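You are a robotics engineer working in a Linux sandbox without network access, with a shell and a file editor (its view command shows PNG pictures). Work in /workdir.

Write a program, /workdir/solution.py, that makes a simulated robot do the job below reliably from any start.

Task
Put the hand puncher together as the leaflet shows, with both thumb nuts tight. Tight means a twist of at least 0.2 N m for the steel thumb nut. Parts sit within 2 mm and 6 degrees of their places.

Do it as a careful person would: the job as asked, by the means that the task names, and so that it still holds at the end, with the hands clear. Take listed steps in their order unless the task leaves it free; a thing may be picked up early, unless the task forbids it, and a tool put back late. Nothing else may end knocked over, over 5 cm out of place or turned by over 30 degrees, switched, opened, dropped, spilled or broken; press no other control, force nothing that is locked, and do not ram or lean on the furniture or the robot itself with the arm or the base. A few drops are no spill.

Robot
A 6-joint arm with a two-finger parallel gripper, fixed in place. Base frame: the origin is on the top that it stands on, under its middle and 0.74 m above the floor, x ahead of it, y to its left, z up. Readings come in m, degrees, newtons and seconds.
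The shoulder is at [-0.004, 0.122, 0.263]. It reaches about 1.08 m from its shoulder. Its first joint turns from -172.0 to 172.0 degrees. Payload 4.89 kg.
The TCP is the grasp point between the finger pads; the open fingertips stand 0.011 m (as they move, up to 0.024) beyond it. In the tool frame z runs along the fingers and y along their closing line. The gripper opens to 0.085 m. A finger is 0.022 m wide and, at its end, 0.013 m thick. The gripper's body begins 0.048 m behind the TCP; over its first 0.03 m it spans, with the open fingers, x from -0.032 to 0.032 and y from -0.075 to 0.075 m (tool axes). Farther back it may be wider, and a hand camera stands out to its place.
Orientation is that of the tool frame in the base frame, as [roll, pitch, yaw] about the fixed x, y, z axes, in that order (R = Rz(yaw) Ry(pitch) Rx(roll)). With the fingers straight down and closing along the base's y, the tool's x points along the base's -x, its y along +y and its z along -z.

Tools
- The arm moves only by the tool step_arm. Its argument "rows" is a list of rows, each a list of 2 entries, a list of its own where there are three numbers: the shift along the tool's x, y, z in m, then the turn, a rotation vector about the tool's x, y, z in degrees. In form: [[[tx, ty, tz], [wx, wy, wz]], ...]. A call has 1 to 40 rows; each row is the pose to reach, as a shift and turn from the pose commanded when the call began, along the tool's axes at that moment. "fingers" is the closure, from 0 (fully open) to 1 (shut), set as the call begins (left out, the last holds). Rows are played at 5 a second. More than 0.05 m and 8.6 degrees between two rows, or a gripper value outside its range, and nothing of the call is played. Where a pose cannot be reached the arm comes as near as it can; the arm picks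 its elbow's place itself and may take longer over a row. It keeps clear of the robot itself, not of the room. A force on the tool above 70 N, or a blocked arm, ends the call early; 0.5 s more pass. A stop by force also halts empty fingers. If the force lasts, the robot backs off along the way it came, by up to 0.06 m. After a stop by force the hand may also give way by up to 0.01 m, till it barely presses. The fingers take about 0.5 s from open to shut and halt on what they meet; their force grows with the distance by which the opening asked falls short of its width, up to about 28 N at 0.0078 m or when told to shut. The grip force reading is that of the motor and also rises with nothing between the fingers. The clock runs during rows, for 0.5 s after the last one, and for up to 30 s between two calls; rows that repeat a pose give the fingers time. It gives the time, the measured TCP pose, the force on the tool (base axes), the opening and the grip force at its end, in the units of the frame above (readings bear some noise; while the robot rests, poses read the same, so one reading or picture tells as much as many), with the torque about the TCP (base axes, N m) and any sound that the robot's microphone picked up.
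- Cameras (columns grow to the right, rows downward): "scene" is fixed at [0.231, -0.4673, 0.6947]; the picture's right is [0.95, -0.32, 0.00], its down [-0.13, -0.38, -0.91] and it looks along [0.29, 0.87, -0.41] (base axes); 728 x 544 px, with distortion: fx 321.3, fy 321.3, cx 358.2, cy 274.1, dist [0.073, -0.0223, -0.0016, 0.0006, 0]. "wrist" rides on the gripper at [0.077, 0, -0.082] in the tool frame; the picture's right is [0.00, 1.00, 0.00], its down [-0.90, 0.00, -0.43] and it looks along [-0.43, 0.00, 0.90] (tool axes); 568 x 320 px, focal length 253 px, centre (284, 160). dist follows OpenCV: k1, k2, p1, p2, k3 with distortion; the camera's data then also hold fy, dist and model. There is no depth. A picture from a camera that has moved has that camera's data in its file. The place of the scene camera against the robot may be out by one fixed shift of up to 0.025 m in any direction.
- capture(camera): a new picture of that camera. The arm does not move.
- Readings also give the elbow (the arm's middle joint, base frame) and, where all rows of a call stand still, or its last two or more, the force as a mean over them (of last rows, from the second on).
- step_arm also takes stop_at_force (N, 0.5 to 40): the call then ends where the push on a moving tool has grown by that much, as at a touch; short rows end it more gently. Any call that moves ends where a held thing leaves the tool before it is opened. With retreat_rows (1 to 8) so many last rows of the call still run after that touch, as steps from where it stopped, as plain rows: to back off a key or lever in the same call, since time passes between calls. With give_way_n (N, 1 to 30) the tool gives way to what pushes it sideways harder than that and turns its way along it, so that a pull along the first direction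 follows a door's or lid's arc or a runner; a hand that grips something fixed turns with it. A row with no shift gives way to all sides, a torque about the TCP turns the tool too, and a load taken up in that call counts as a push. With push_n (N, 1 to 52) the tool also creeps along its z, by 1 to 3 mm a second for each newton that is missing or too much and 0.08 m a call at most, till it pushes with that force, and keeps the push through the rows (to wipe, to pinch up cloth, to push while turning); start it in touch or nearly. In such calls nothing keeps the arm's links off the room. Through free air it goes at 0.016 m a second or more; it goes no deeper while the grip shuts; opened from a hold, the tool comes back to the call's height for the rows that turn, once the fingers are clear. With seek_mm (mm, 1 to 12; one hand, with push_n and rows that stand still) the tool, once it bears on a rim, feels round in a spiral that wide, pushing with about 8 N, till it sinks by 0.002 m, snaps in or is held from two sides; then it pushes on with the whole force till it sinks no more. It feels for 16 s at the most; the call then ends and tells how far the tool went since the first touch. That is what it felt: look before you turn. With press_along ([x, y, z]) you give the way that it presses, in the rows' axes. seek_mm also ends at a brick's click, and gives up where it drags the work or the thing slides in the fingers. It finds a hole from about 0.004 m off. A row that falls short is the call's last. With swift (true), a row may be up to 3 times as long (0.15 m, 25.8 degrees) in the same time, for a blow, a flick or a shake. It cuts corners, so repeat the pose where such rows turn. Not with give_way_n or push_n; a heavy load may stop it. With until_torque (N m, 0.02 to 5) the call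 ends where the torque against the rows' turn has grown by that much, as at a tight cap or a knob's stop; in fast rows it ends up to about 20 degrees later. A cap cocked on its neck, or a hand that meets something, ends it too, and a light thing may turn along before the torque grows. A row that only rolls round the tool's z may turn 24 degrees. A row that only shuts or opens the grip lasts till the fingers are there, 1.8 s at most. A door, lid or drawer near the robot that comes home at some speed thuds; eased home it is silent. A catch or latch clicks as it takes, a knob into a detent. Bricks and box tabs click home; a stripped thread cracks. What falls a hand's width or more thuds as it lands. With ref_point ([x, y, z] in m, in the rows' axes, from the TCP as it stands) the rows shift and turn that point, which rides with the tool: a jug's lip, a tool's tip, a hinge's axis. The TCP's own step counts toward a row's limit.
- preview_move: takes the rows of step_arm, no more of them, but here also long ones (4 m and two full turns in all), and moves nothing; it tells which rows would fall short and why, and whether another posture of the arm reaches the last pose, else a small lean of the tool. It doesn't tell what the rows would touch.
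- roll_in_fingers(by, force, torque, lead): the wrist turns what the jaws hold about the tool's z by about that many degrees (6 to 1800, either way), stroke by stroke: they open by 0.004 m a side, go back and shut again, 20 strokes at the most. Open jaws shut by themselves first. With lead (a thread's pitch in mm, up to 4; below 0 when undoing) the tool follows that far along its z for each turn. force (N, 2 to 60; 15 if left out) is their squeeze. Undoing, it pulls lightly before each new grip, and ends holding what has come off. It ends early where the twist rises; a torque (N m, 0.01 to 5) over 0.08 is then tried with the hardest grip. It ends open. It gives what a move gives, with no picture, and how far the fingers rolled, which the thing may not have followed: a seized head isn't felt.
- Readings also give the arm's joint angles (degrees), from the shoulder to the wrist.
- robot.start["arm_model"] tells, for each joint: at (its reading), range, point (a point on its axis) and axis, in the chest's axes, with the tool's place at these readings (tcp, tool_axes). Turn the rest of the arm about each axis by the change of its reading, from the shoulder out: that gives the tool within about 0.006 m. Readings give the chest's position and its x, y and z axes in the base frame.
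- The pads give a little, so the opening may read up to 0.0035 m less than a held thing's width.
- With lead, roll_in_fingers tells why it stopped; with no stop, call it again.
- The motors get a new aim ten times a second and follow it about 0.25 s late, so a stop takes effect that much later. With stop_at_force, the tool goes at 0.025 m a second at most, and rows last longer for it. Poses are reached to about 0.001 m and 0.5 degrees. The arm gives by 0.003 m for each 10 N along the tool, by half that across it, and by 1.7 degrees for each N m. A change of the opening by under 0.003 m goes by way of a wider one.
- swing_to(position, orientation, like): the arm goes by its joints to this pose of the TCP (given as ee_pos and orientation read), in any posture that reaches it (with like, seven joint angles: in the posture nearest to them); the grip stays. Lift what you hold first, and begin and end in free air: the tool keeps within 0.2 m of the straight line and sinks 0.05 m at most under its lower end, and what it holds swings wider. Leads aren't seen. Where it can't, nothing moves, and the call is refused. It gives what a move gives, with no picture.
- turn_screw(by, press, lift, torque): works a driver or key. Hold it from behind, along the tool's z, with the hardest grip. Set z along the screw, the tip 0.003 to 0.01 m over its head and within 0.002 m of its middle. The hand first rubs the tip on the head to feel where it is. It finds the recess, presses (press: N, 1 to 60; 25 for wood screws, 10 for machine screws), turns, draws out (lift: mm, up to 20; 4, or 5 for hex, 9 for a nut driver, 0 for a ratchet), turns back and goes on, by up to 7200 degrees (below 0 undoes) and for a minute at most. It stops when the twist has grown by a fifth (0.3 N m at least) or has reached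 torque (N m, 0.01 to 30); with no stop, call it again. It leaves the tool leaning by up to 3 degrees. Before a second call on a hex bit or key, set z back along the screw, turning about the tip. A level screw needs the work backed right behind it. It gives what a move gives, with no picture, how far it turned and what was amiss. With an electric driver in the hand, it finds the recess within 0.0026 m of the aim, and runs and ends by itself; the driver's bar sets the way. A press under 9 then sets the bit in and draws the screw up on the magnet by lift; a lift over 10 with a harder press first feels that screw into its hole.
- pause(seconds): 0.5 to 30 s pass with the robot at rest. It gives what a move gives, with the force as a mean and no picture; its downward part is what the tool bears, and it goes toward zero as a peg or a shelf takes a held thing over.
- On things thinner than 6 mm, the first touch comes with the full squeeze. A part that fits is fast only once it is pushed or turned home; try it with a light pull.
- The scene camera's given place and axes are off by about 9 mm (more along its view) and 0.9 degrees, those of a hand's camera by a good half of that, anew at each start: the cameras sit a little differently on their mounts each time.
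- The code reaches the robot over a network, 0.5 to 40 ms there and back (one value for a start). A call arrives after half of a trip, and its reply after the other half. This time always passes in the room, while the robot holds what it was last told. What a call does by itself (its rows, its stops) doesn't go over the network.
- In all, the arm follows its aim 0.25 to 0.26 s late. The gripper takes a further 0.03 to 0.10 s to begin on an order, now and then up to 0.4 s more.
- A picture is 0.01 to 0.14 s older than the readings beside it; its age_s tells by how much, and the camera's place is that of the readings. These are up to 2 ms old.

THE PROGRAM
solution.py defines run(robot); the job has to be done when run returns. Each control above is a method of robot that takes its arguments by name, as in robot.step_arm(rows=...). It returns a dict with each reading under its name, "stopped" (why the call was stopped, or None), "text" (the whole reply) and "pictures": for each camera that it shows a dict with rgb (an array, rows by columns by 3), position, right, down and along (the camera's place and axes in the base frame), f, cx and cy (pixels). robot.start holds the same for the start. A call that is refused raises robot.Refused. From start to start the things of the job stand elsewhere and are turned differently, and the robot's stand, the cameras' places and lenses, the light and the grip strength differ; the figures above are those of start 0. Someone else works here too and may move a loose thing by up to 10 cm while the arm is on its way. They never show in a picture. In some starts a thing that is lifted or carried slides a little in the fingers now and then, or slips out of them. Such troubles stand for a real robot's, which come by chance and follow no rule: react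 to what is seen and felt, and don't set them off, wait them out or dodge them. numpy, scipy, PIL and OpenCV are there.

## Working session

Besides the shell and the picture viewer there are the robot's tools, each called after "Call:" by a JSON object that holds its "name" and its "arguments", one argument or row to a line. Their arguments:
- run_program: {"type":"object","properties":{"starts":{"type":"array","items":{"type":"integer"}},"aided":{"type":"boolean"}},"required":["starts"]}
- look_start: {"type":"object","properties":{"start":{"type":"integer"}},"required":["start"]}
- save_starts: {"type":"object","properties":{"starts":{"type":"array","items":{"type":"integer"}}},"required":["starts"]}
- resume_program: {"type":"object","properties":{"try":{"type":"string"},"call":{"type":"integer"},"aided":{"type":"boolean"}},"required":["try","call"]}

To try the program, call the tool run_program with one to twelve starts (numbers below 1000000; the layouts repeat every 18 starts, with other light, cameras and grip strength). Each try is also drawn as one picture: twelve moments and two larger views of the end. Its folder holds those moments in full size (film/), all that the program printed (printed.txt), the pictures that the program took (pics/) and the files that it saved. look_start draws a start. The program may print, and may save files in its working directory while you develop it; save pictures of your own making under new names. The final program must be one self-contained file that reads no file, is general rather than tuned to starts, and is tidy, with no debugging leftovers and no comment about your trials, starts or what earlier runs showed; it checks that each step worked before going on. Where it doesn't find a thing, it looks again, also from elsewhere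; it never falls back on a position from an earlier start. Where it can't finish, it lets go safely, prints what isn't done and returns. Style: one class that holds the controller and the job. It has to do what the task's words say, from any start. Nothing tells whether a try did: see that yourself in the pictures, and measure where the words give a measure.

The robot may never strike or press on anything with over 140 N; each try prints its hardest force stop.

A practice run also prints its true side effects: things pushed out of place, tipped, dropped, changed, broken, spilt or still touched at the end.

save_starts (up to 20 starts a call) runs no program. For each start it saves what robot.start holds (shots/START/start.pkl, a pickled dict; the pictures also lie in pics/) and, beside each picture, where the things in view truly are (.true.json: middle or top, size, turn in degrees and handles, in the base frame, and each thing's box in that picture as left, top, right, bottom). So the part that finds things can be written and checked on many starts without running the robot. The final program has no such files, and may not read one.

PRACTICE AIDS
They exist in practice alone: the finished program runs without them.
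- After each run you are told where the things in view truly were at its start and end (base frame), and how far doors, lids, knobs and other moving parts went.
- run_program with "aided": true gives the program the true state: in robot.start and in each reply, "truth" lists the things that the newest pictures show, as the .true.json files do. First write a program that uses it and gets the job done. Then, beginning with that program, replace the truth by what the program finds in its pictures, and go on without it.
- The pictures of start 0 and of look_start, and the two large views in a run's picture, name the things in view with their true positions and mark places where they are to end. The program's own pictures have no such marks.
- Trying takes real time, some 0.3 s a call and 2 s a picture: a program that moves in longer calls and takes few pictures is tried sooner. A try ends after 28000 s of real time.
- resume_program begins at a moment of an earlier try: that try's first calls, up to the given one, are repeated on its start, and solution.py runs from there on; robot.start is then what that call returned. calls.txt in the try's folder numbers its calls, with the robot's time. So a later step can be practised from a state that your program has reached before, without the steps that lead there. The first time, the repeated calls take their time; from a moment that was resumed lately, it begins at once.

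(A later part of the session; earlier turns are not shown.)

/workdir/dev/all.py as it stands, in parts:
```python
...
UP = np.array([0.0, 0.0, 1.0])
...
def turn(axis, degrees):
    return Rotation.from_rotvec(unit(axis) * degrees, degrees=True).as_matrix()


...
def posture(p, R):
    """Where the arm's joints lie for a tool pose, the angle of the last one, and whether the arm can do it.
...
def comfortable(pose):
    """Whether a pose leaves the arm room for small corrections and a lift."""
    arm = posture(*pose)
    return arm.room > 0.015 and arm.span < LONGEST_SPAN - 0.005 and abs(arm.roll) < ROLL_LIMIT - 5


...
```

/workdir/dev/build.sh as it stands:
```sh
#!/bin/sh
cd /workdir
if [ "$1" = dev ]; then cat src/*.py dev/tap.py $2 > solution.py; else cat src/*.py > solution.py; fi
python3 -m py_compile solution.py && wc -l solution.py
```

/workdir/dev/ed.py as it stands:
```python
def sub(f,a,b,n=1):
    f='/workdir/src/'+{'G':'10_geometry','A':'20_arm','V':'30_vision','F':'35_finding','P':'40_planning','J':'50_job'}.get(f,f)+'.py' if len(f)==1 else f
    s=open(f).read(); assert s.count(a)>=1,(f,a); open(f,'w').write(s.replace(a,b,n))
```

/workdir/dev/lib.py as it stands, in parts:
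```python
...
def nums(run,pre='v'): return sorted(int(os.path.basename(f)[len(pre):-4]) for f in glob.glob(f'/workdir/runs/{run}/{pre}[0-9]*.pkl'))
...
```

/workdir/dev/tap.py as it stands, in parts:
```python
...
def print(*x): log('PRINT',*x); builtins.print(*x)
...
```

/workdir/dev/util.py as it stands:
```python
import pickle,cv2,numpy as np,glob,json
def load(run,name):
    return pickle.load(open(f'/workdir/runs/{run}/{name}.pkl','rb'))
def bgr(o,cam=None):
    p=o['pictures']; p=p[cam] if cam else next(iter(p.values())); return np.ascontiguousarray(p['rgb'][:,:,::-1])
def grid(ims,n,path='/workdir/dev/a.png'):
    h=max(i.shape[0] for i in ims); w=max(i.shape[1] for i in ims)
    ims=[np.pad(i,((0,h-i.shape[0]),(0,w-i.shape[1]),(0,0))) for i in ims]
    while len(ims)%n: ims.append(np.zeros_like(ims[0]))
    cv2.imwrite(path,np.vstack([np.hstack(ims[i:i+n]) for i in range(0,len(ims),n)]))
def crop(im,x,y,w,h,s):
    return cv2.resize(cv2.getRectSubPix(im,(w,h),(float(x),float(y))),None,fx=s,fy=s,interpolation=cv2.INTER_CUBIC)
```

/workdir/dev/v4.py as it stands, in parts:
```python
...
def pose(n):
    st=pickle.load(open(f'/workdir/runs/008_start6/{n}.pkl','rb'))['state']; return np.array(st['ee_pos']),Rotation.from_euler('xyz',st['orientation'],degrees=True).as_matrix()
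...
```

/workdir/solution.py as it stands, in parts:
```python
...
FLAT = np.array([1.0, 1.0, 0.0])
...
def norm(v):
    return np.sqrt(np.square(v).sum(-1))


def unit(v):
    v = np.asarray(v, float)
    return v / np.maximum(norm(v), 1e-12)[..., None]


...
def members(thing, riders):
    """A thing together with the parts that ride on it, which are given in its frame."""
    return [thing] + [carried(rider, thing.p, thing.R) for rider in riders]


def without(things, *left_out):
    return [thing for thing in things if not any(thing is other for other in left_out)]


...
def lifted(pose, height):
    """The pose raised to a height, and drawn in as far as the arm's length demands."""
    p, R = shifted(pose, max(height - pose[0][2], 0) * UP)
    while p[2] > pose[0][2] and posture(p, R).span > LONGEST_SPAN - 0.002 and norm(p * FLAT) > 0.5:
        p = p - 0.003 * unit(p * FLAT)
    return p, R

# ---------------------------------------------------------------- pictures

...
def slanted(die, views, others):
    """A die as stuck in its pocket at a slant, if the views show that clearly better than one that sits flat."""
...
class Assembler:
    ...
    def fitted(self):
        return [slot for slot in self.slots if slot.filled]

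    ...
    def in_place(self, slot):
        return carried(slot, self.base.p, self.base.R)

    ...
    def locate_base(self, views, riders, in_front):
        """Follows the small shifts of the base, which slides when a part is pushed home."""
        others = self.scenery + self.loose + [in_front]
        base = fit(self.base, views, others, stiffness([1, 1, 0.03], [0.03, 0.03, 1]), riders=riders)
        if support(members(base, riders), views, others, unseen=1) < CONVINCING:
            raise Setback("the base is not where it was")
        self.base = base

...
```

Call:
{"name": "run_program", "arguments": {
  "starts": [179,180,181,178],
  "aided": true
}}

```text
start 179: the program ran to its end; ended at 658 s after 340 calls; force stops 0; side effects: none; picture: runs/051_start179/film.png
truly, at the start (base frame, m): hand punch base middle [0.501, 0.112, 0.027], turned 130.0 degrees; stop strip middle [1.074, 0.167, 0.013], turned 42.0 degrees; guide bar middle [0.93, 0.039, 0.016], turned 180.0 degrees; punch die middle [0.9, -0.033, 0.009], turned 97.0 degrees; rubber spring middle [0.799, 0.168, 0.019], turned -75.0 degrees; punch pin middle [0.958, -0.054, 0.024], turned 45.0 degrees; punch die middle [0.616, -0.067, 0.009], turned -123.0 degrees; rubber spring middle [0.819, 0.228, 0.01], turned 2.0 degrees; punch pin middle [0.742, 0.14, 0.033], turned -25.0 degrees; steel thumb nut middle [0.668, 0.0, 0.008], turned 132.0 degrees; steel thumb nut middle [0.665, 0.198, 0.008], turned -26.0 degrees
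truly, at the end (base frame, m): hand punch base middle [0.501, 0.112, 0.027], turned 130.0 degrees; stop strip middle [1.074, 0.167, 0.013], turned 42.0 degrees; guide bar middle [0.93, 0.039, 0.016], turned 180.0 degrees; punch die middle [0.491, 0.148, 0.02], turned 101.0 degrees; rubber spring middle [0.799, 0.168, 0.019], turned -75.0 degrees; punch pin middle [1.066, -0.046, 0.015], turned 99.0 degrees; punch die middle [0.535, 0.096, 0.02], turned -111.0 degrees; rubber spring middle [0.819, 0.228, 0.01], turned 2.0 degrees; punch pin middle [0.742, 0.14, 0.033], turned -25.0 degrees; steel thumb nut middle [0.668, 0.0, 0.008], turned 132.0 degrees; steel thumb nut middle [0.665, 0.198, 0.008], turned -26.0 degrees
truly, parts that move: plate cleaner flip lid turns from 0 (shut) to 140 (open) degrees: 125 at the start, 125 to 125 on the way, 125 at the end
Setback: the die does not sit in its place.
Setback: the pin is not where it was.
Setback: the die does not sit in its place.
Not done: fit a strip, fit a bar, fit a nut, fit a nut, fit a spring, fit a spring, fit a pin, fit a pin, tighten a nut, tighten a nut.

start 180: the program ran to its end; ended at 443 s after 215 calls; force stops 0; side effects: none; picture: runs/051_start180/film.png
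truly, at the start (base frame, m): hand punch base middle [0.455, 0.092, 0.027], turned 171.0 degrees; stop strip middle [0.936, 0.106, 0.016], turned 177.0 degrees; guide bar middle [0.974, -0.001, 0.016], turned 162.0 degrees; punch die middle [0.801, -0.056, 0.009], turned -116.0 degrees; rubber spring middle [0.584, -0.001, 0.01], turned -10.0 degrees; punch pin middle [0.955, 0.212, 0.024], turned -128.0 degrees; punch die middle [1.091, 0.12, 0.009], turned -179.0 degrees; rubber spring middle [0.669, 0.118, 0.01], turned -77.0 degrees; punch pin middle [0.833, 0.208, 0.016], turned 176.0 degrees; steel thumb nut middle [0.692, -0.003, 0.008], turned 80.0 degrees; steel thumb nut middle [0.616, 0.134, 0.008], turned 78.0 degrees
truly, at the end (base frame, m): hand punch base middle [0.455, 0.092, 0.027], turned 171.0 degrees; stop strip middle [0.936, 0.106, 0.016], turned 177.0 degrees; guide bar middle [0.974, -0.001, 0.016], turned 162.0 degrees; punch die middle [0.491, 0.101, 0.02], turned -103.0 degrees; rubber spring middle [0.584, -0.001, 0.01], turned -10.0 degrees; punch pin middle [0.955, 0.212, 0.024], turned -128.0 degrees; punch die middle [0.423, 0.112, 0.023], turned -149.0 degrees; rubber spring middle [0.669, 0.118, 0.01], turned -77.0 degrees; punch pin middle [0.833, 0.208, 0.016], turned 176.0 degrees; steel thumb nut middle [0.692, -0.003, 0.008], turned 80.0 degrees; steel thumb nut middle [0.616, 0.134, 0.008], turned 78.0 degrees; large printing plate middle [0.275, -0.257, 0.0], turned -180.0 degrees
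truly, parts that move: plate cleaner flip lid turns from 0 (shut) to 140 (open) degrees: 125 at the start, 125 to 125 on the way, 125 at the end
Setback: the die does not sit in its place.
Setback: the arm fell short of its aim.
Setback: the arm fell short of its aim.
Setback: the arm fell short of its aim.
Setback: the arm fell short of its aim.
The hand could not withdraw: the arm fell short of its aim.
Not done: fit a strip, fit a bar, fit a nut, fit a nut, fit a spring, fit a spring, fit a pin, fit a pin, tighten a nut, tighten a nut.

start 181: the program ran to its end; ended at 544 s after 270 calls; force stops 0; side effects: none; picture: runs/051_start181/film.png
truly, at the start (base frame, m): hand punch base middle [0.49, 0.054, 0.027], turned 173.0 degrees; stop strip middle [0.997, 0.084, 0.015], turned -38.0 degrees; guide bar middle [0.934, -0.113, 0.014], turned 153.0 degrees; punch die middle [0.791, -0.079, 0.018], turned 62.0 degrees; rubber spring middle [0.779, -0.13, 0.01], turned 40.0 degrees; punch pin middle [0.527, -0.077, 0.024], turned 56.0 degrees; punch die middle [0.869, 0.126, 0.009], turned -144.0 degrees; rubber spring middle [0.612, -0.14, 0.01], turned 113.0 degrees; punch pin middle [0.65, -0.041, 0.014], turned -93.0 degrees; steel thumb nut middle [0.666, -0.105, 0.008], turned 69.0 degrees; steel thumb nut middle [0.793, 0.069, 0.017], turned -83.0 degrees
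truly, at the end (base frame, m): hand punch base middle [0.49, 0.053, 0.027], turned 173.0 degrees; stop strip middle [0.997, 0.084, 0.015], turned -38.0 degrees; guide bar middle [0.934, -0.113, 0.014], turned 153.0 degrees; punch die middle [0.526, 0.064, 0.02], turned 89.0 degrees; rubber spring middle [0.779, -0.13, 0.01], turned 40.0 degrees; punch pin middle [0.527, -0.077, 0.024], turned 56.0 degrees; punch die middle [0.458, 0.072, 0.02], turned -141.0 degrees; rubber spring middle [0.612, -0.14, 0.01], turned 113.0 degrees; punch pin middle [0.65, -0.041, 0.014], turned -93.0 degrees; steel thumb nut middle [0.666, -0.105, 0.008], turned 69.0 degrees; steel thumb nut middle [0.793, 0.069, 0.017], turned -83.0 degrees
truly, parts that move: plate cleaner flip lid turns from 0 (shut) to 140 (open) degrees: 125 at the start, 125 to 125 on the way, 125 at the end
Setback: the die does not sit in its place.
Setback: the die does not sit in its place.
Not done: fit a strip, fit a bar, fit a nut, fit a nut, fit a spring, fit a spring, fit a pin, fit a pin, tighten a nut, tighten a nut.

start 178: the program ran to its end; ended at 523 s after 269 calls; force stops 0; side effects: none; picture: runs/051_start178/film.png
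truly, at the start (base frame, m): hand punch base middle [0.597, -0.198, 0.027], turned 24.0 degrees; stop strip middle [0.907, -0.499, 0.016], turned 136.0 degrees; guide bar middle [0.88, -0.625, 0.016], turned 165.0 degrees; punch die middle [0.8, -0.369, 0.018], turned 123.0 degrees; rubber spring middle [0.722, -0.242, 0.01], turned 177.0 degrees; punch pin middle [0.742, -0.446, 0.035], turned 136.0 degrees; punch die middle [0.782, -0.469, 0.018], turned -129.0 degrees; rubber spring middle [0.728, -0.551, 0.01], turned -48.0 degrees; punch pin middle [0.615, -0.465, 0.024], turned 42.0 degrees; steel thumb nut middle [0.853, -0.32, 0.017], turned -95.0 degrees; steel thumb nut middle [0.68, -0.407, 0.008], turned -179.0 degrees; plate cleaner cap middle [0.269, -0.58, 0.231], turned 150.0 degrees; plate cleaner flip lid middle [0.254, -0.606, 0.254], turned to 125.0 degrees (shut 0.0, open 140.0); plate cleaner bottle middle [0.269, -0.58, 0.119], turned 150.0 degrees; large printing plate middle [0.155, -0.305, 0.0], turned 135.0 degrees
truly, at the end (base frame, m): hand punch base middle [0.597, -0.198, 0.027], turned 24.0 degrees; stop strip middle [0.907, -0.499, 0.016], turned 136.0 degrees; guide bar middle [0.88, -0.625, 0.016], turned 165.0 degrees; punch die middle [0.571, -0.226, 0.02], turned 70.0 degrees; rubber spring middle [0.722, -0.242, 0.01], turned 177.0 degrees; punch pin middle [0.742, -0.447, 0.035], turned 136.0 degrees; punch die middle [0.634, -0.198, 0.02], turned -134.0 degrees; rubber spring middle [0.728, -0.551, 0.01], turned -48.0 degrees; punch pin middle [0.615, -0.465, 0.024], turned 42.0 degrees; steel thumb nut middle [0.853, -0.32, 0.017], turned -95.0 degrees; steel thumb nut middle [0.68, -0.407, 0.008], turned -179.0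 degrees
truly, parts that move: plate cleaner flip lid turns from 0 (shut) to 140 (open) degrees: 125 at the start, 125 to 125 on the way, 125 at the end
Setback: the die does not sit in its place.
Setback: the die does not sit in its place.
Not done: fit a strip, fit a bar, fit a nut, fit a nut, fit a spring, fit a spring, fit a pin, fit a pin, tighten a nut, tighten a nut.
```

```bash
cd /workdir; for s in 179 180 181 178; do echo == $s; grep  "PRINT\|lay_out\|DIES\|step_arm  \|blocked\|choose_g\|pick\|lower_into" runs/051_start$s/log.txt | cut -c1-170; done
```

```text
== 179
#37 91s choose_grasp direct True lean 0 slant 0 open 36 cost 0.01 cpu0
#45 103s pick support 0.66 open 22.3 cpu0
#51 118s lower_into True [-0.07  0.25 -0.39] cpu0
#61 133s choose_grasp direct False lean 20 slant 0 open 36 cost 0.94 cpu2
#69 148s pick support 0.76 open 22.2 cpu0
#73 159s lay_out True [([0.9, -0.033, 0.009], 0), ([0.534, 0.096, 0.023], 24)] cpu3
#73 159s PRINT Setback: the die does not sit in its place.
#86 180s DIES [([0.9, -0.033, 0.009], 0), ([0.664, 0.111, 0.009], 0)]
#90 185s DIES [([0.9, -0.033, 0.009], 0), ([0.664, 0.111, 0.009], 0)]
#124 258s choose_grasp direct True lean 0 slant 0 open 36 cost 0.01 cpu0
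#130 267s pick support 0.71 open 21.6 cpu0
#136 280s lower_into True [ 0.19  0.3  -0.02] cpu0
#146 293s DIES [([0.9, -0.033, 0.009], 0), ([0.535, 0.096, 0.02], 0)]
#156 311s PRINT Setback: the pin is not where it was.
#169 333s DIES [([0.9, -0.033, 0.009], 0), ([0.535, 0.096, 0.02], 0)]
#173 338s DIES [([0.9, -0.033, 0.009], 0), ([0.535, 0.096, 0.02], 0)]
#207 411s choose_grasp direct True lean 0 slant 0 open 36 cost 0.01 cpu0
#215 424s pick support 0.67 open 21.6 cpu0
#222 444s lower_into True [-0.36  0.45 -0.6 ] cpu0
#232 459s choose_grasp direct False lean 16 slant 6 open 36 cost 1.19 cpu2
#240 475s pick support 0.73 open 22.0 cpu0
#244 487s lay_out True [([0.49, 0.148, 0.023], 23), ([0.535, 0.096, 0.02], 0)] cpu3
#244 487s PRINT Setback: the die does not sit in its place.
#257 509s DIES [([0.664, 0.105, 0.009], 0), ([0.535, 0.096, 0.02], 0)]
#261 514s DIES [([0.664, 0.105, 0.009], 0), ([0.535, 0.096, 0.02], 0)]
#310 609s choose_grasp direct True lean 0 slant 0 open 36 cost 0.04 cpu0
#318 621s pick support 0.65 open 21.6 cpu0
#326 637s lower_into True [-0.22 -0.14 -0.43] cpu0
#336 651s DIES [([0.491, 0.148, 0.02], 0), ([0.535, 0.096, 0.02], 0)]
#340 658s PRINT Not done: fit a strip, fit a bar, fit a nut, fit a nut, fit a spring, fit a spring, fit a pin, fit a pin, tighten a nut, tighten a nut.
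== 180
#51 133s choose_grasp direct True lean 0 slant 0 open 36 cost 0.15 cpu1
#59 145s pick support 0.71 open 22.0 cpu0
#65 164s lower_into True [ 0.79 -0.19 -0.27] cpu0
#75 179s choose_grasp direct False lean 26 slant 0 open 36 cost 0.88 cpu1
#83 194s pick support 0.73 open 22.2 cpu0
#87 206s lay_out True [([0.49, 0.102, 0.023], 28), ([1.091, 0.12, 0.009], 0)] cpu3
#87 206s PRINT Setback: the die does not sit in its place.
#100 228s DIES [([0.635, 0.055, 0.009], 0), ([1.091, 0.12, 0.009], 0)]
#104 233s DIES [([0.635, 0.055, 0.009], 0), ([1.091, 0.12, 0.009], 0)]
#138 305s choose_grasp direct True lean 0 slant 0 open 36 cost 0.01 cpu0
#146 317s pick support 0.73 open 22.2 cpu0
#154 334s lower_into True [ 0.37  0.59 -0.42] cpu0
#164 348s DIES [([0.491, 0.101, 0.02], 0), ([1.091, 0.12, 0.009], 0)]
#170 358s choose_grasp direct False lean 36 slant 36 open 36 cost 1.80 cpu1
#178 374s pick support 0.67 open 21.0 cpu0
#190 404s choose_grasp direct True lean 0 slant 0 open 36 cost 0.04 cpu0
#196 413s pick support 0.75 open 21.9 cpu0
#202 428s lower_into True [ 0.45  0.47 -0.41] cpu0
#207 435s PRINT Setback: the arm fell short of its aim.
#209 437s PRINT Setback: the arm fell short of its aim.
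#211 439s PRINT Setback: the arm fell short of its aim.
#213 441s PRINT Setback: the arm fell short of its aim.
#215 443s PRINT The hand could not withdraw: the arm fell short of its aim.
#215 443s PRINT Not done: fit a strip, fit a bar, fit a nut, fit a nut, fit a spring, fit a spring, fit a pin, fit a pin, tighten a nut, tighten a nut.
== 181
#37 90s choose_grasp direct True lean 0 slant 0 open 36 cost 0.01 cpu0
#43 98s pick support 0.69 open 21.0 cpu0
#49 117s lower_into True [ 0.47  0.2  -0.31] cpu0
#59 131s choose_grasp direct False lean 20 slant 0 open 36 cost 0.74 cpu1
#67 144s pick support 0.73 open 21.3 cpu0
#71 155s lay_out True [([0.526, 0.065, 0.023], 23), ([0.869, 0.126, 0.009], 0)] cpu3
#71 155s PRINT Setback: the die does not sit in its place.
#84 177s DIES [([0.64, 0.016, 0.009], 0), ([0.869, 0.126, 0.009], 0)]
#88 182s DIES [([0.64, 0.016, 0.009], 0), ([0.869, 0.126, 0.009], 0)]
#122 256s choose_grasp direct True lean 0 slant 0 open 36 cost 0.02 cpu0
#130 268s pick support 0.72 open 21.5 cpu0
#136 282s lower_into True [ 0.6  -0.19  0.14] cpu0
#146 295s DIES [([0.526, 0.064, 0.02], 0), ([0.869, 0.126, 0.009], 0)]
#152 307s choose_grasp direct True lean 0 slant 0 open 36 cost 0.37 cpu1
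#159 318s pick support 0.66 open 21.7 cpu0
#168 350s lower_into True [-1.01 -0.65 -0.63] cpu0
#178 365s choose_grasp direct False lean 3 slant 18 open 36 cost 1.17 cpu1
#186 379s pick support 0.60 open 21.9 cpu0
#190 392s lay_out True [([0.526, 0.064, 0.02], 0), ([0.458, 0.073, 0.023], 20)] cpu3
#190 392s PRINT Setback: the die does not sit in its place.
#204 416s DIES [([0.526, 0.064, 0.02], 0), ([0.64, 0.031, 0.009], 0)]
#208 421s DIES [([0.526, 0.064, 0.02], 0), ([0.64, 0.031, 0.009], 0)]
#242 497s choose_grasp direct True lean 0 slant 0 open 36 cost 0.02 cpu0
#250 509s pick support 0.72 open 21.1 cpu0
#256 525s lower_into True [-0.41  0.01 -0.37] cpu0
#266 538s DIES [([0.526, 0.064, 0.02], 0), ([0.458, 0.072, 0.02], 0)]
#270 544s PRINT Not done: fit a strip, fit a bar, fit a nut, fit a nut, fit a spring, fit a spring, fit a pin, fit a pin, tighten a nut, tighten a nut.
== 178
#38 92s choose_grasp direct True lean 15 slant 15 open 36 cost 1.64 cpu1
#46 105s pick support 0.65 open 21.5 cpu0
#53 125s lower_into True [ 0.2   1.07 -0.47] cpu0
#63 140s choose_grasp direct False lean 24 slant 0 open 36 cost 0.86 cpu1
#71 156s pick support 0.73 open 21.8 cpu0
#75 167s lay_out True [([0.573, -0.225, 0.023], 24)] cpu2
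#75 167s PRINT Setback: the die does not sit in its place.
#88 189s DIES [([0.705, -0.325, 0.009], 0)]
#92 194s DIES [([0.705, -0.325, 0.009], 0)]
#124 259s choose_grasp direct True lean 0 slant 0 open 36 cost 0.04 cpu0
#132 271s pick support 0.72 open 22.0 cpu0
#138 286s lower_into True [ 0.2   0.24 -0.29] cpu0
#148 299s DIES [([0.571, -0.226, 0.02], 0)]
#154 310s choose_grasp direct True lean 0 slant 0 open 36 cost 0.13 cpu0
#162 322s pick support 0.55 open 21.1 cpu0
#170 343s lower_into True [-0.15  0.08 -0.38] cpu0
#180 358s choose_grasp direct False lean 22 slant 0 open 36 cost 0.88 cpu2
#188 374s pick support 0.69 open 22.0 cpu0
#192 385s lay_out True [([0.571, -0.226, 0.02], 0), ([0.634, -0.198, 0.023], 21)] cpu3
#192 385s PRINT Setback: the die does not sit in its place.
#205 406s DIES [([0.571, -0.226, 0.02], 0), ([0.705, -0.325, 0.009], 0)]
#209 412s DIES [([0.571, -0.226, 0.02], 0), ([0.705, -0.325, 0.009], 0)]
#241 474s choose_grasp direct True lean 0 slant 0 open 36 cost 0.00 cpu0
#249 486s pick support 0.73 open 22.1 cpu0
#255 500s lower_into True [ 0.76 -0.12 -0.73] cpu0
#265 514s DIES [([0.571, -0.226, 0.02], 0), ([0.634, -0.198, 0.02], 0)]
#269 523s PRINT Not done: fit a strip, fit a bar, fit a nut, fit a nut, fit a spring, fit a spring, fit a pin, fit a pin, tighten a nut, tighten a nut.
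```

```bash
cd /workdir; sed -n '/^#190/,$p' runs/051_start180/log.txt | cut -c1-200; sed -n 196,216p runs/051_start180/calls.txt; cd dev; cat > /tmp/a.py <<'E'
from lib import *
run='051_start180'
for n in nums(run):
    if n>=190:
        o=pickle.load(open(f'/workdir/runs/{run}/v{n:03d}.pkl','rb')); st=o['state']
        p=np.array(st['ee_pos']); R=Rotation.from_euler('xyz',st['orientation'],degrees=True).as_matrix(); a=posture(p,R)
        print(n,st['ee_pos'],st['orientation'],st.get('joint angles'),'roll %.0f span %.3f room %.3f'%(a.roll,a.span,a.room))
E
PYTHONPATH=.:$PYTHONPATH python3 /tmp/a.py; ls ../runs/051_start180/film
```

```text
#190 404s strays 3 views  cpu0
#190 404s choose_grasp direct True lean 0 slant 0 open 36 cost 0.04 cpu0
#194 411s strays 1 views  cpu0
#196 413s see_held [ 0.26  0.08 -0.54] [ 0.01 -1.26  0.  ] model: die t0/0 d[0.6 0.5 -0.5] open 21.9 cpu0
#196 413s pick support 0.75 open 21.9 cpu0
#196 413s     route 2 7 11 29 29 12 29 29 35
#199 421s see_held [ 0.36 -0.02 -0.15] [ 0.    1.57 -0.  ] model: die t0/0 d[0.5 0.6 0.3] open 21.9 cpu0
#199 421s locate_base support 0.94 base t0/0 d[-0.1 -0.9 -0.1] y-0.3 cpu0
#202 428s lower_into True [ 0.45  0.47 -0.41] cpu0
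#204 431s     SOUND ['out of reach, approached as far as the arm can: row 7 (row 7: the arm would meet the robot']
#207 435s     SOUND ['out of reach, approached as far as the arm can: row 3 (row 3: the arm would meet the robot']
#207 435s PRINT Setback: the arm fell short of its aim.
#209 437s     SOUND ['out of reach, approached as far as the arm can: row 1 (row 1: the arm would meet the robot']
#209 437s PRINT Setback: the arm fell short of its aim.
#211 439s     SOUND ['out of reach, approached as far as the arm can: row 1 (row 1: the arm would meet the robot']
#211 439s PRINT Setback: the arm fell short of its aim.
#213 441s     SOUND ['out of reach, approached as far as the arm can: row 2 (row 2: the arm would meet the robot']
#213 441s PRINT Setback: the arm fell short of its aim.
#215 443s     SOUND ['out of reach, approached as far as the arm can: row 2 (row 2: the arm would meet the robot']
#215 443s PRINT The hand could not withdraw: the arm fell short of its aim.
#215 443s PRINT Not done: fit a strip, fit a bar, fit a nut, fit a nut, fit a spring, fit a spring, fit a pin, fit a pin, tighten a nut, tighten a nut.
196 412.6 s capture
197 419.8 s step_arm
198 420.9 s step_arm
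199 420.9 s capture
200 422.5 s step_arm
201 424.0 s step_arm
202 428.4 s step_arm
203 429.3 s step_arm
204 431.2 s step_arm
205 433.1 s step_arm
206 434.2 s step_arm
207 435.3 s step_arm
208 436.4 s step_arm
209 437.1 s step_arm
210 438.3 s step_arm
211 439.0 s step_arm
212 439.9 s step_arm
213 440.8 s step_arm
214 441.9 s step_arm
215 442.9 s step_arm
190 [0.5822, 0.0946, 0.2302] [-179.9, -14.9, -149.9] [-0.7, 17.7, 0.0, 99.9, 104.8, 97.7, -30.0] roll -30 span 0.526 room 0.307
194 [0.6352, 0.0553, 0.0314] [179.8, 0.0, -165.1] [-8.0, 36.5, 0.0, 111.2, 147.6, 89.8, -22.9] roll -23 span 0.462 room 0.292
196 [0.6352, 0.0553, 0.0315] [179.8, 0.1, -165.1] [-8.0, 36.5, 0.0, 111.2, 147.7, 89.8, -22.9] roll -23 span 0.462 room 0.292
199 [0.4222, 0.1115, 0.0583] [-179.9, -0.2, -154.1] [-3.5, 16.9, 0.0, 143.4, 160.1, 90.2, -29.4] roll -29 span 0.258 room 0.085
00_0s.png
01_22s.png
02_45s.png
03_82s.png
04_127s.png
05_156s.png
06_187s.png
07_228s.png
08_299s.png
09_333s.png
10_393s.png
11_443s.png
```

View /workdir/runs/051_start180/film.png

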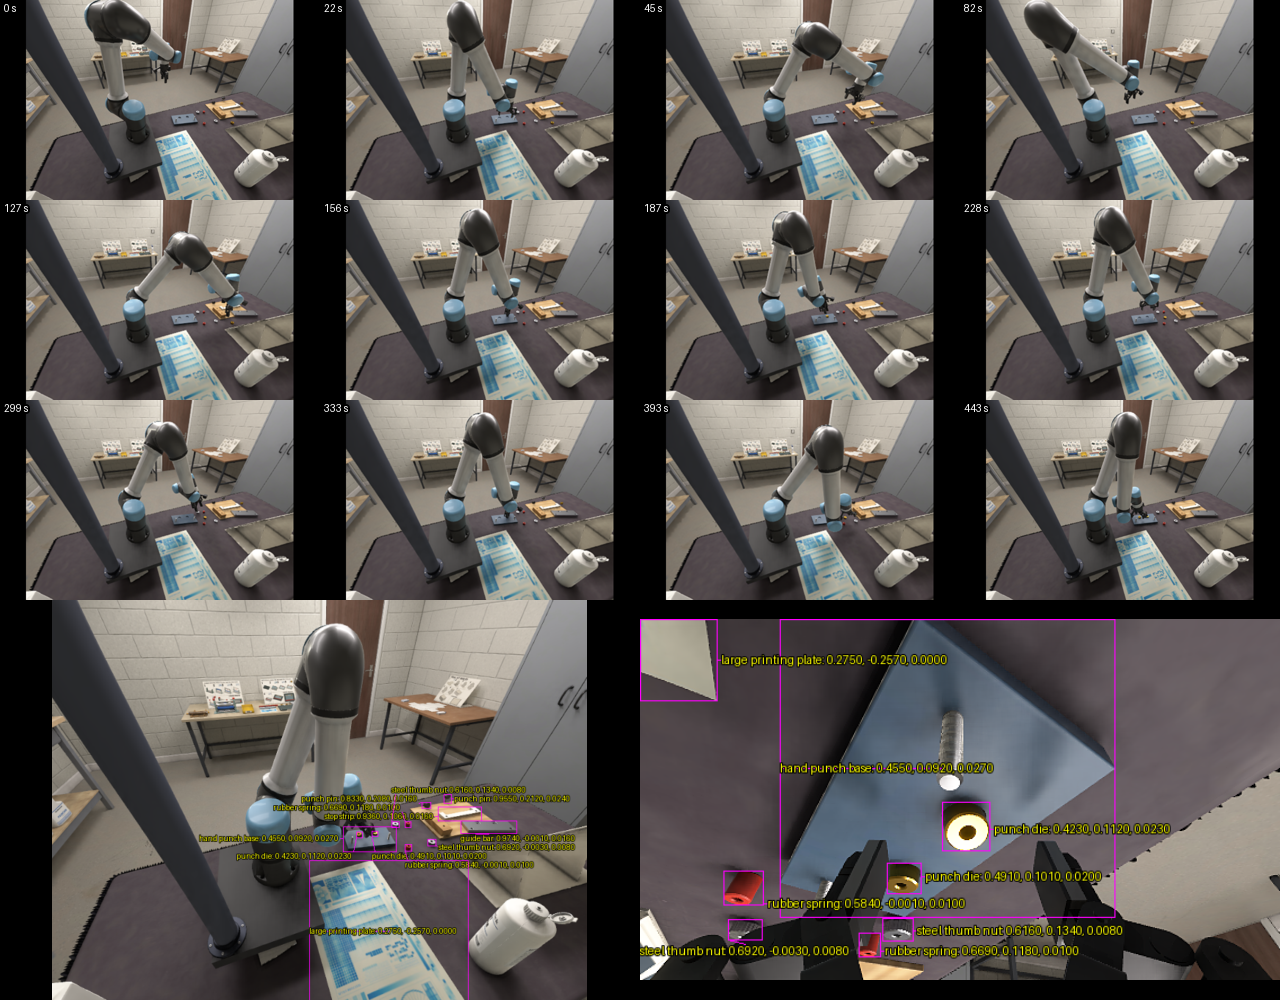

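```bash
cd /workdir/dev; cat > /tmp/a.py <<'E'
from lib import *
p=np.array([0.4222, 0.1115, 0.0583-.015]); R=Rotation.from_euler('xyz',[-179.9, -0.2, -154.1],degrees=True).as_matrix()
c=p-.023*UP
for t in (0,-8,-12,-16,-20,-24):
    Q=turn(R[:,1],t); q=c+Q@(p-c)
    for dz in (0,.02,.045,.1):
        a=posture(q+dz*UP,Q@R); print(t,dz,'room %.3f span %.3f'%(a.room,a.span),a.joints[2],'comfortable',comfortable((q+dz*UP,Q@R)))
E
PYTHONPATH=.:$PYTHONPATH python3 /tmp/a.py; grep -l "would meet the robot" ../runs/*/log.txt; grep -l "fell short" ../runs/*/printed.txt
```

```text
0 0 room 0.085 span 0.256 [ 0.315 -0.015  0.286] comfortable True
0 0.02 room 0.085 span 0.259 [ 0.315 -0.015  0.306] comfortable True
0 0.045 room 0.085 span 0.264 [ 0.315 -0.015  0.331] comfortable True
0 0.1 room 0.085 span 0.283 [ 0.315 -0.015  0.386] comfortable True
-8 0 room 0.047 span 0.217 [ 0.275 -0.025  0.271] comfortable True
-8 0.02 room 0.047 span 0.219 [ 0.275 -0.025  0.291] comfortable True
-8 0.045 room 0.047 span 0.223 [ 0.275 -0.025  0.316] comfortable True
-8 0.1 room 0.047 span 0.242 [ 0.275 -0.025  0.371] comfortable True
-12 0 room 0.028 span 0.198 [ 0.256 -0.03   0.263] comfortable True
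-12 0.02 room 0.028 span 0.199 [ 0.256 -0.03   0.283] comfortable True
-12 0.045 room 0.028 span 0.203 [ 0.256 -0.03   0.308] comfortable True
-12 0.1 room 0.028 span 0.222 [ 0.256 -0.03   0.363] comfortable True
-16 0 room 0.010 span 0.180 [ 0.236 -0.033  0.253] comfortable False
-16 0.02 room 0.010 span 0.180 [ 0.236 -0.033  0.273] comfortable False
-16 0.045 room 0.010 span 0.183 [ 0.236 -0.033  0.298] comfortable False
-16 0.1 room 0.010 span 0.201 [ 0.236 -0.033  0.353] comfortable False
-20 0 room -0.009 span 0.163 [ 0.217 -0.036  0.243] comfortable False
-20 0.02 room -0.009 span 0.161 [ 0.217 -0.036  0.263] comfortable False
-20 0.045 room -0.009 span 0.163 [ 0.217 -0.036  0.288] comfortable False
-20 0.1 room -0.009 span 0.180 [ 0.217 -0.036  0.343] comfortable False
-24 0 room -0.026 span 0.147 [ 0.198 -0.039  0.231] comfortable False
-24 0.02 room -0.026 span 0.144 [ 0.198 -0.039  0.251] comfortable False
-24 0.045 room -0.026 span 0.144 [ 0.198 -0.039  0.276] comfortable False
-24 0.1 room -0.026 span 0.159 [ 0.198 -0.039  0.331] comfortable False
../runs/017_start56/log.txt
../runs/021_start82/log.txt
../runs/029_start118/log.txt
../runs/051_start180/log.txt
../runs/021_start82/printed.txt
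../runs/029_start118/printed.txt
../runs/046_start1091/printed.txt
../runs/046_start151/printed.txt
../runs/051_start180/printed.txt
```

```bash
cd /workdir/dev; cat > /tmp/e.py <<'E'
from ed import *
sub('A','''    """The pose raised to a height, and drawn in as far as the arm's length demands."""''','''    """The pose raised to a height, and moved in or out as far as the arm's length and the robot's body demand."""''')
sub('A','''        p = p - 0.003 * unit(p * FLAT)
''','''        p = p - 0.003 * unit(p * FLAT)
    while p[2] > pose[0][2] and posture(p, R).room < 0.005 and norm(p * FLAT) < 0.6:
        p = p + 0.003 * unit(p * FLAT)
''')
E
PYTHONPATH=.:$PYTHONPATH python3 /tmp/e.py; cd ..; dev/build.sh; awk 'length>120' solution.py; python3 -m pyflakes solution.py 2>/dev/null; grep -n "open(\|pickle\|truth\|import " solution.py; grep -n -A22 "def lower_into" solution.py; grep -n -A18 "def review(" solution.py; cp solution.py dev/sol_052.py
```

```text
1910 solution.py
7:from collections import Counter
8:from functools import lru_cache, partial
9:from itertools import product
10:from types import SimpleNamespace as Record
12:import cv2
13:import numpy as np
14:from scipy import ndimage
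15:from scipy.linalg import block_diag
16:from scipy.spatial import ConvexHull, KDTree
17:from scipy.spatial.transform import Rotation
203:    """How far the points lie outside a thing; never more than in truth."""
1753:    def lower_into(self, slot, end):
1754-        """Feels down to the end pose, and round for the opening where the part comes to bear too early.
1755-
1756-        A part that has sunk in the fingers is home early; that is believed where it has gone most of a long way.
1757-        """
1758-        self.settle(shifted(end, (slot.depth + LONGEST_SLIDE) * UP))
1759-        before = np.inf
1760-        for attempt in range(4):
1761-            self.feel(np.r_[(self.p if attempt else end[0])[:2], end[0][2] - 0.003], 4, MM)
1762-            short = self.p[2] - end[0][2]
1763-            if slot.kind == "nut":
1764-                home = (attempt or short < slot.depth - 1.2 * MM) and self.start_thread()
1765-            else:
1766-                stays = before - short < 1.5 * MM and short < LONGEST_SLIDE
1767-                home = short < 1.3 * MM or stays and slot.depth > 2 * LONGEST_SLIDE
1768-            if home:
1769-                return True
1770-            if attempt < 3:
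1771-                before = short
1772-                self.play([self.pose] * 2, push_n=6, seek_mm=3, press_along=(-UP @ self.R).tolist())
1773-        return False
1774-
1775-    def start_thread(self):
1581:    def review(self, slot):
1582-        """Checks from two sides whether a place holds its part, and returns the part if so; takes a stuck die out."""
1583-        believed, slot.filled = slot.filled, True
1584-        try:
1585-            views = self.look_round(centre(self.in_place(slot)), 0.17, 2)
1586-        finally:
1587-            slot.filled = believed
1588-        self.locate_base(views, without(self.fitted(), slot), self.in_place(slot))
1589-        stuck = slot.kind == "die" and slanted(self.in_place(slot), views, [self.base])
1590-        if stuck:
1591-            slot.filled, stuck.views = False, views
1592-            self.lay_out(stuck)
1593-            return None
1594-        part = self.seated(slot, views)
1595-        slot.filled, slot.tight = bool(part), bool(part) and slot.tight
1596-        return part
1597-
1598-    def review_all(self):
1599-        """Checks the places of the parts that show, and those that are to be filled next."""
```

```bash
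cd /workdir/dev; cat > /tmp/e.py <<'E'
from ed import *
sub('J','''        self.locate_base(views, without(self.fitted(), slot), self.in_place(slot))
        stuck = slot.kind == "die" and slanted(self.in_place(slot), views, [self.base])
''','''        riders = without(self.fitted(), slot)
        self.locate_base(views, riders, self.in_place(slot))
        stuck = slot.kind == "die" and slanted(self.in_place(slot), views, members(self.base, riders))
''')
E
PYTHONPATH=.:$PYTHONPATH python3 /tmp/e.py; cd ..; dev/build.sh; cp solution.py dev/sol_052.py
```

```text
1911 solution.py
```

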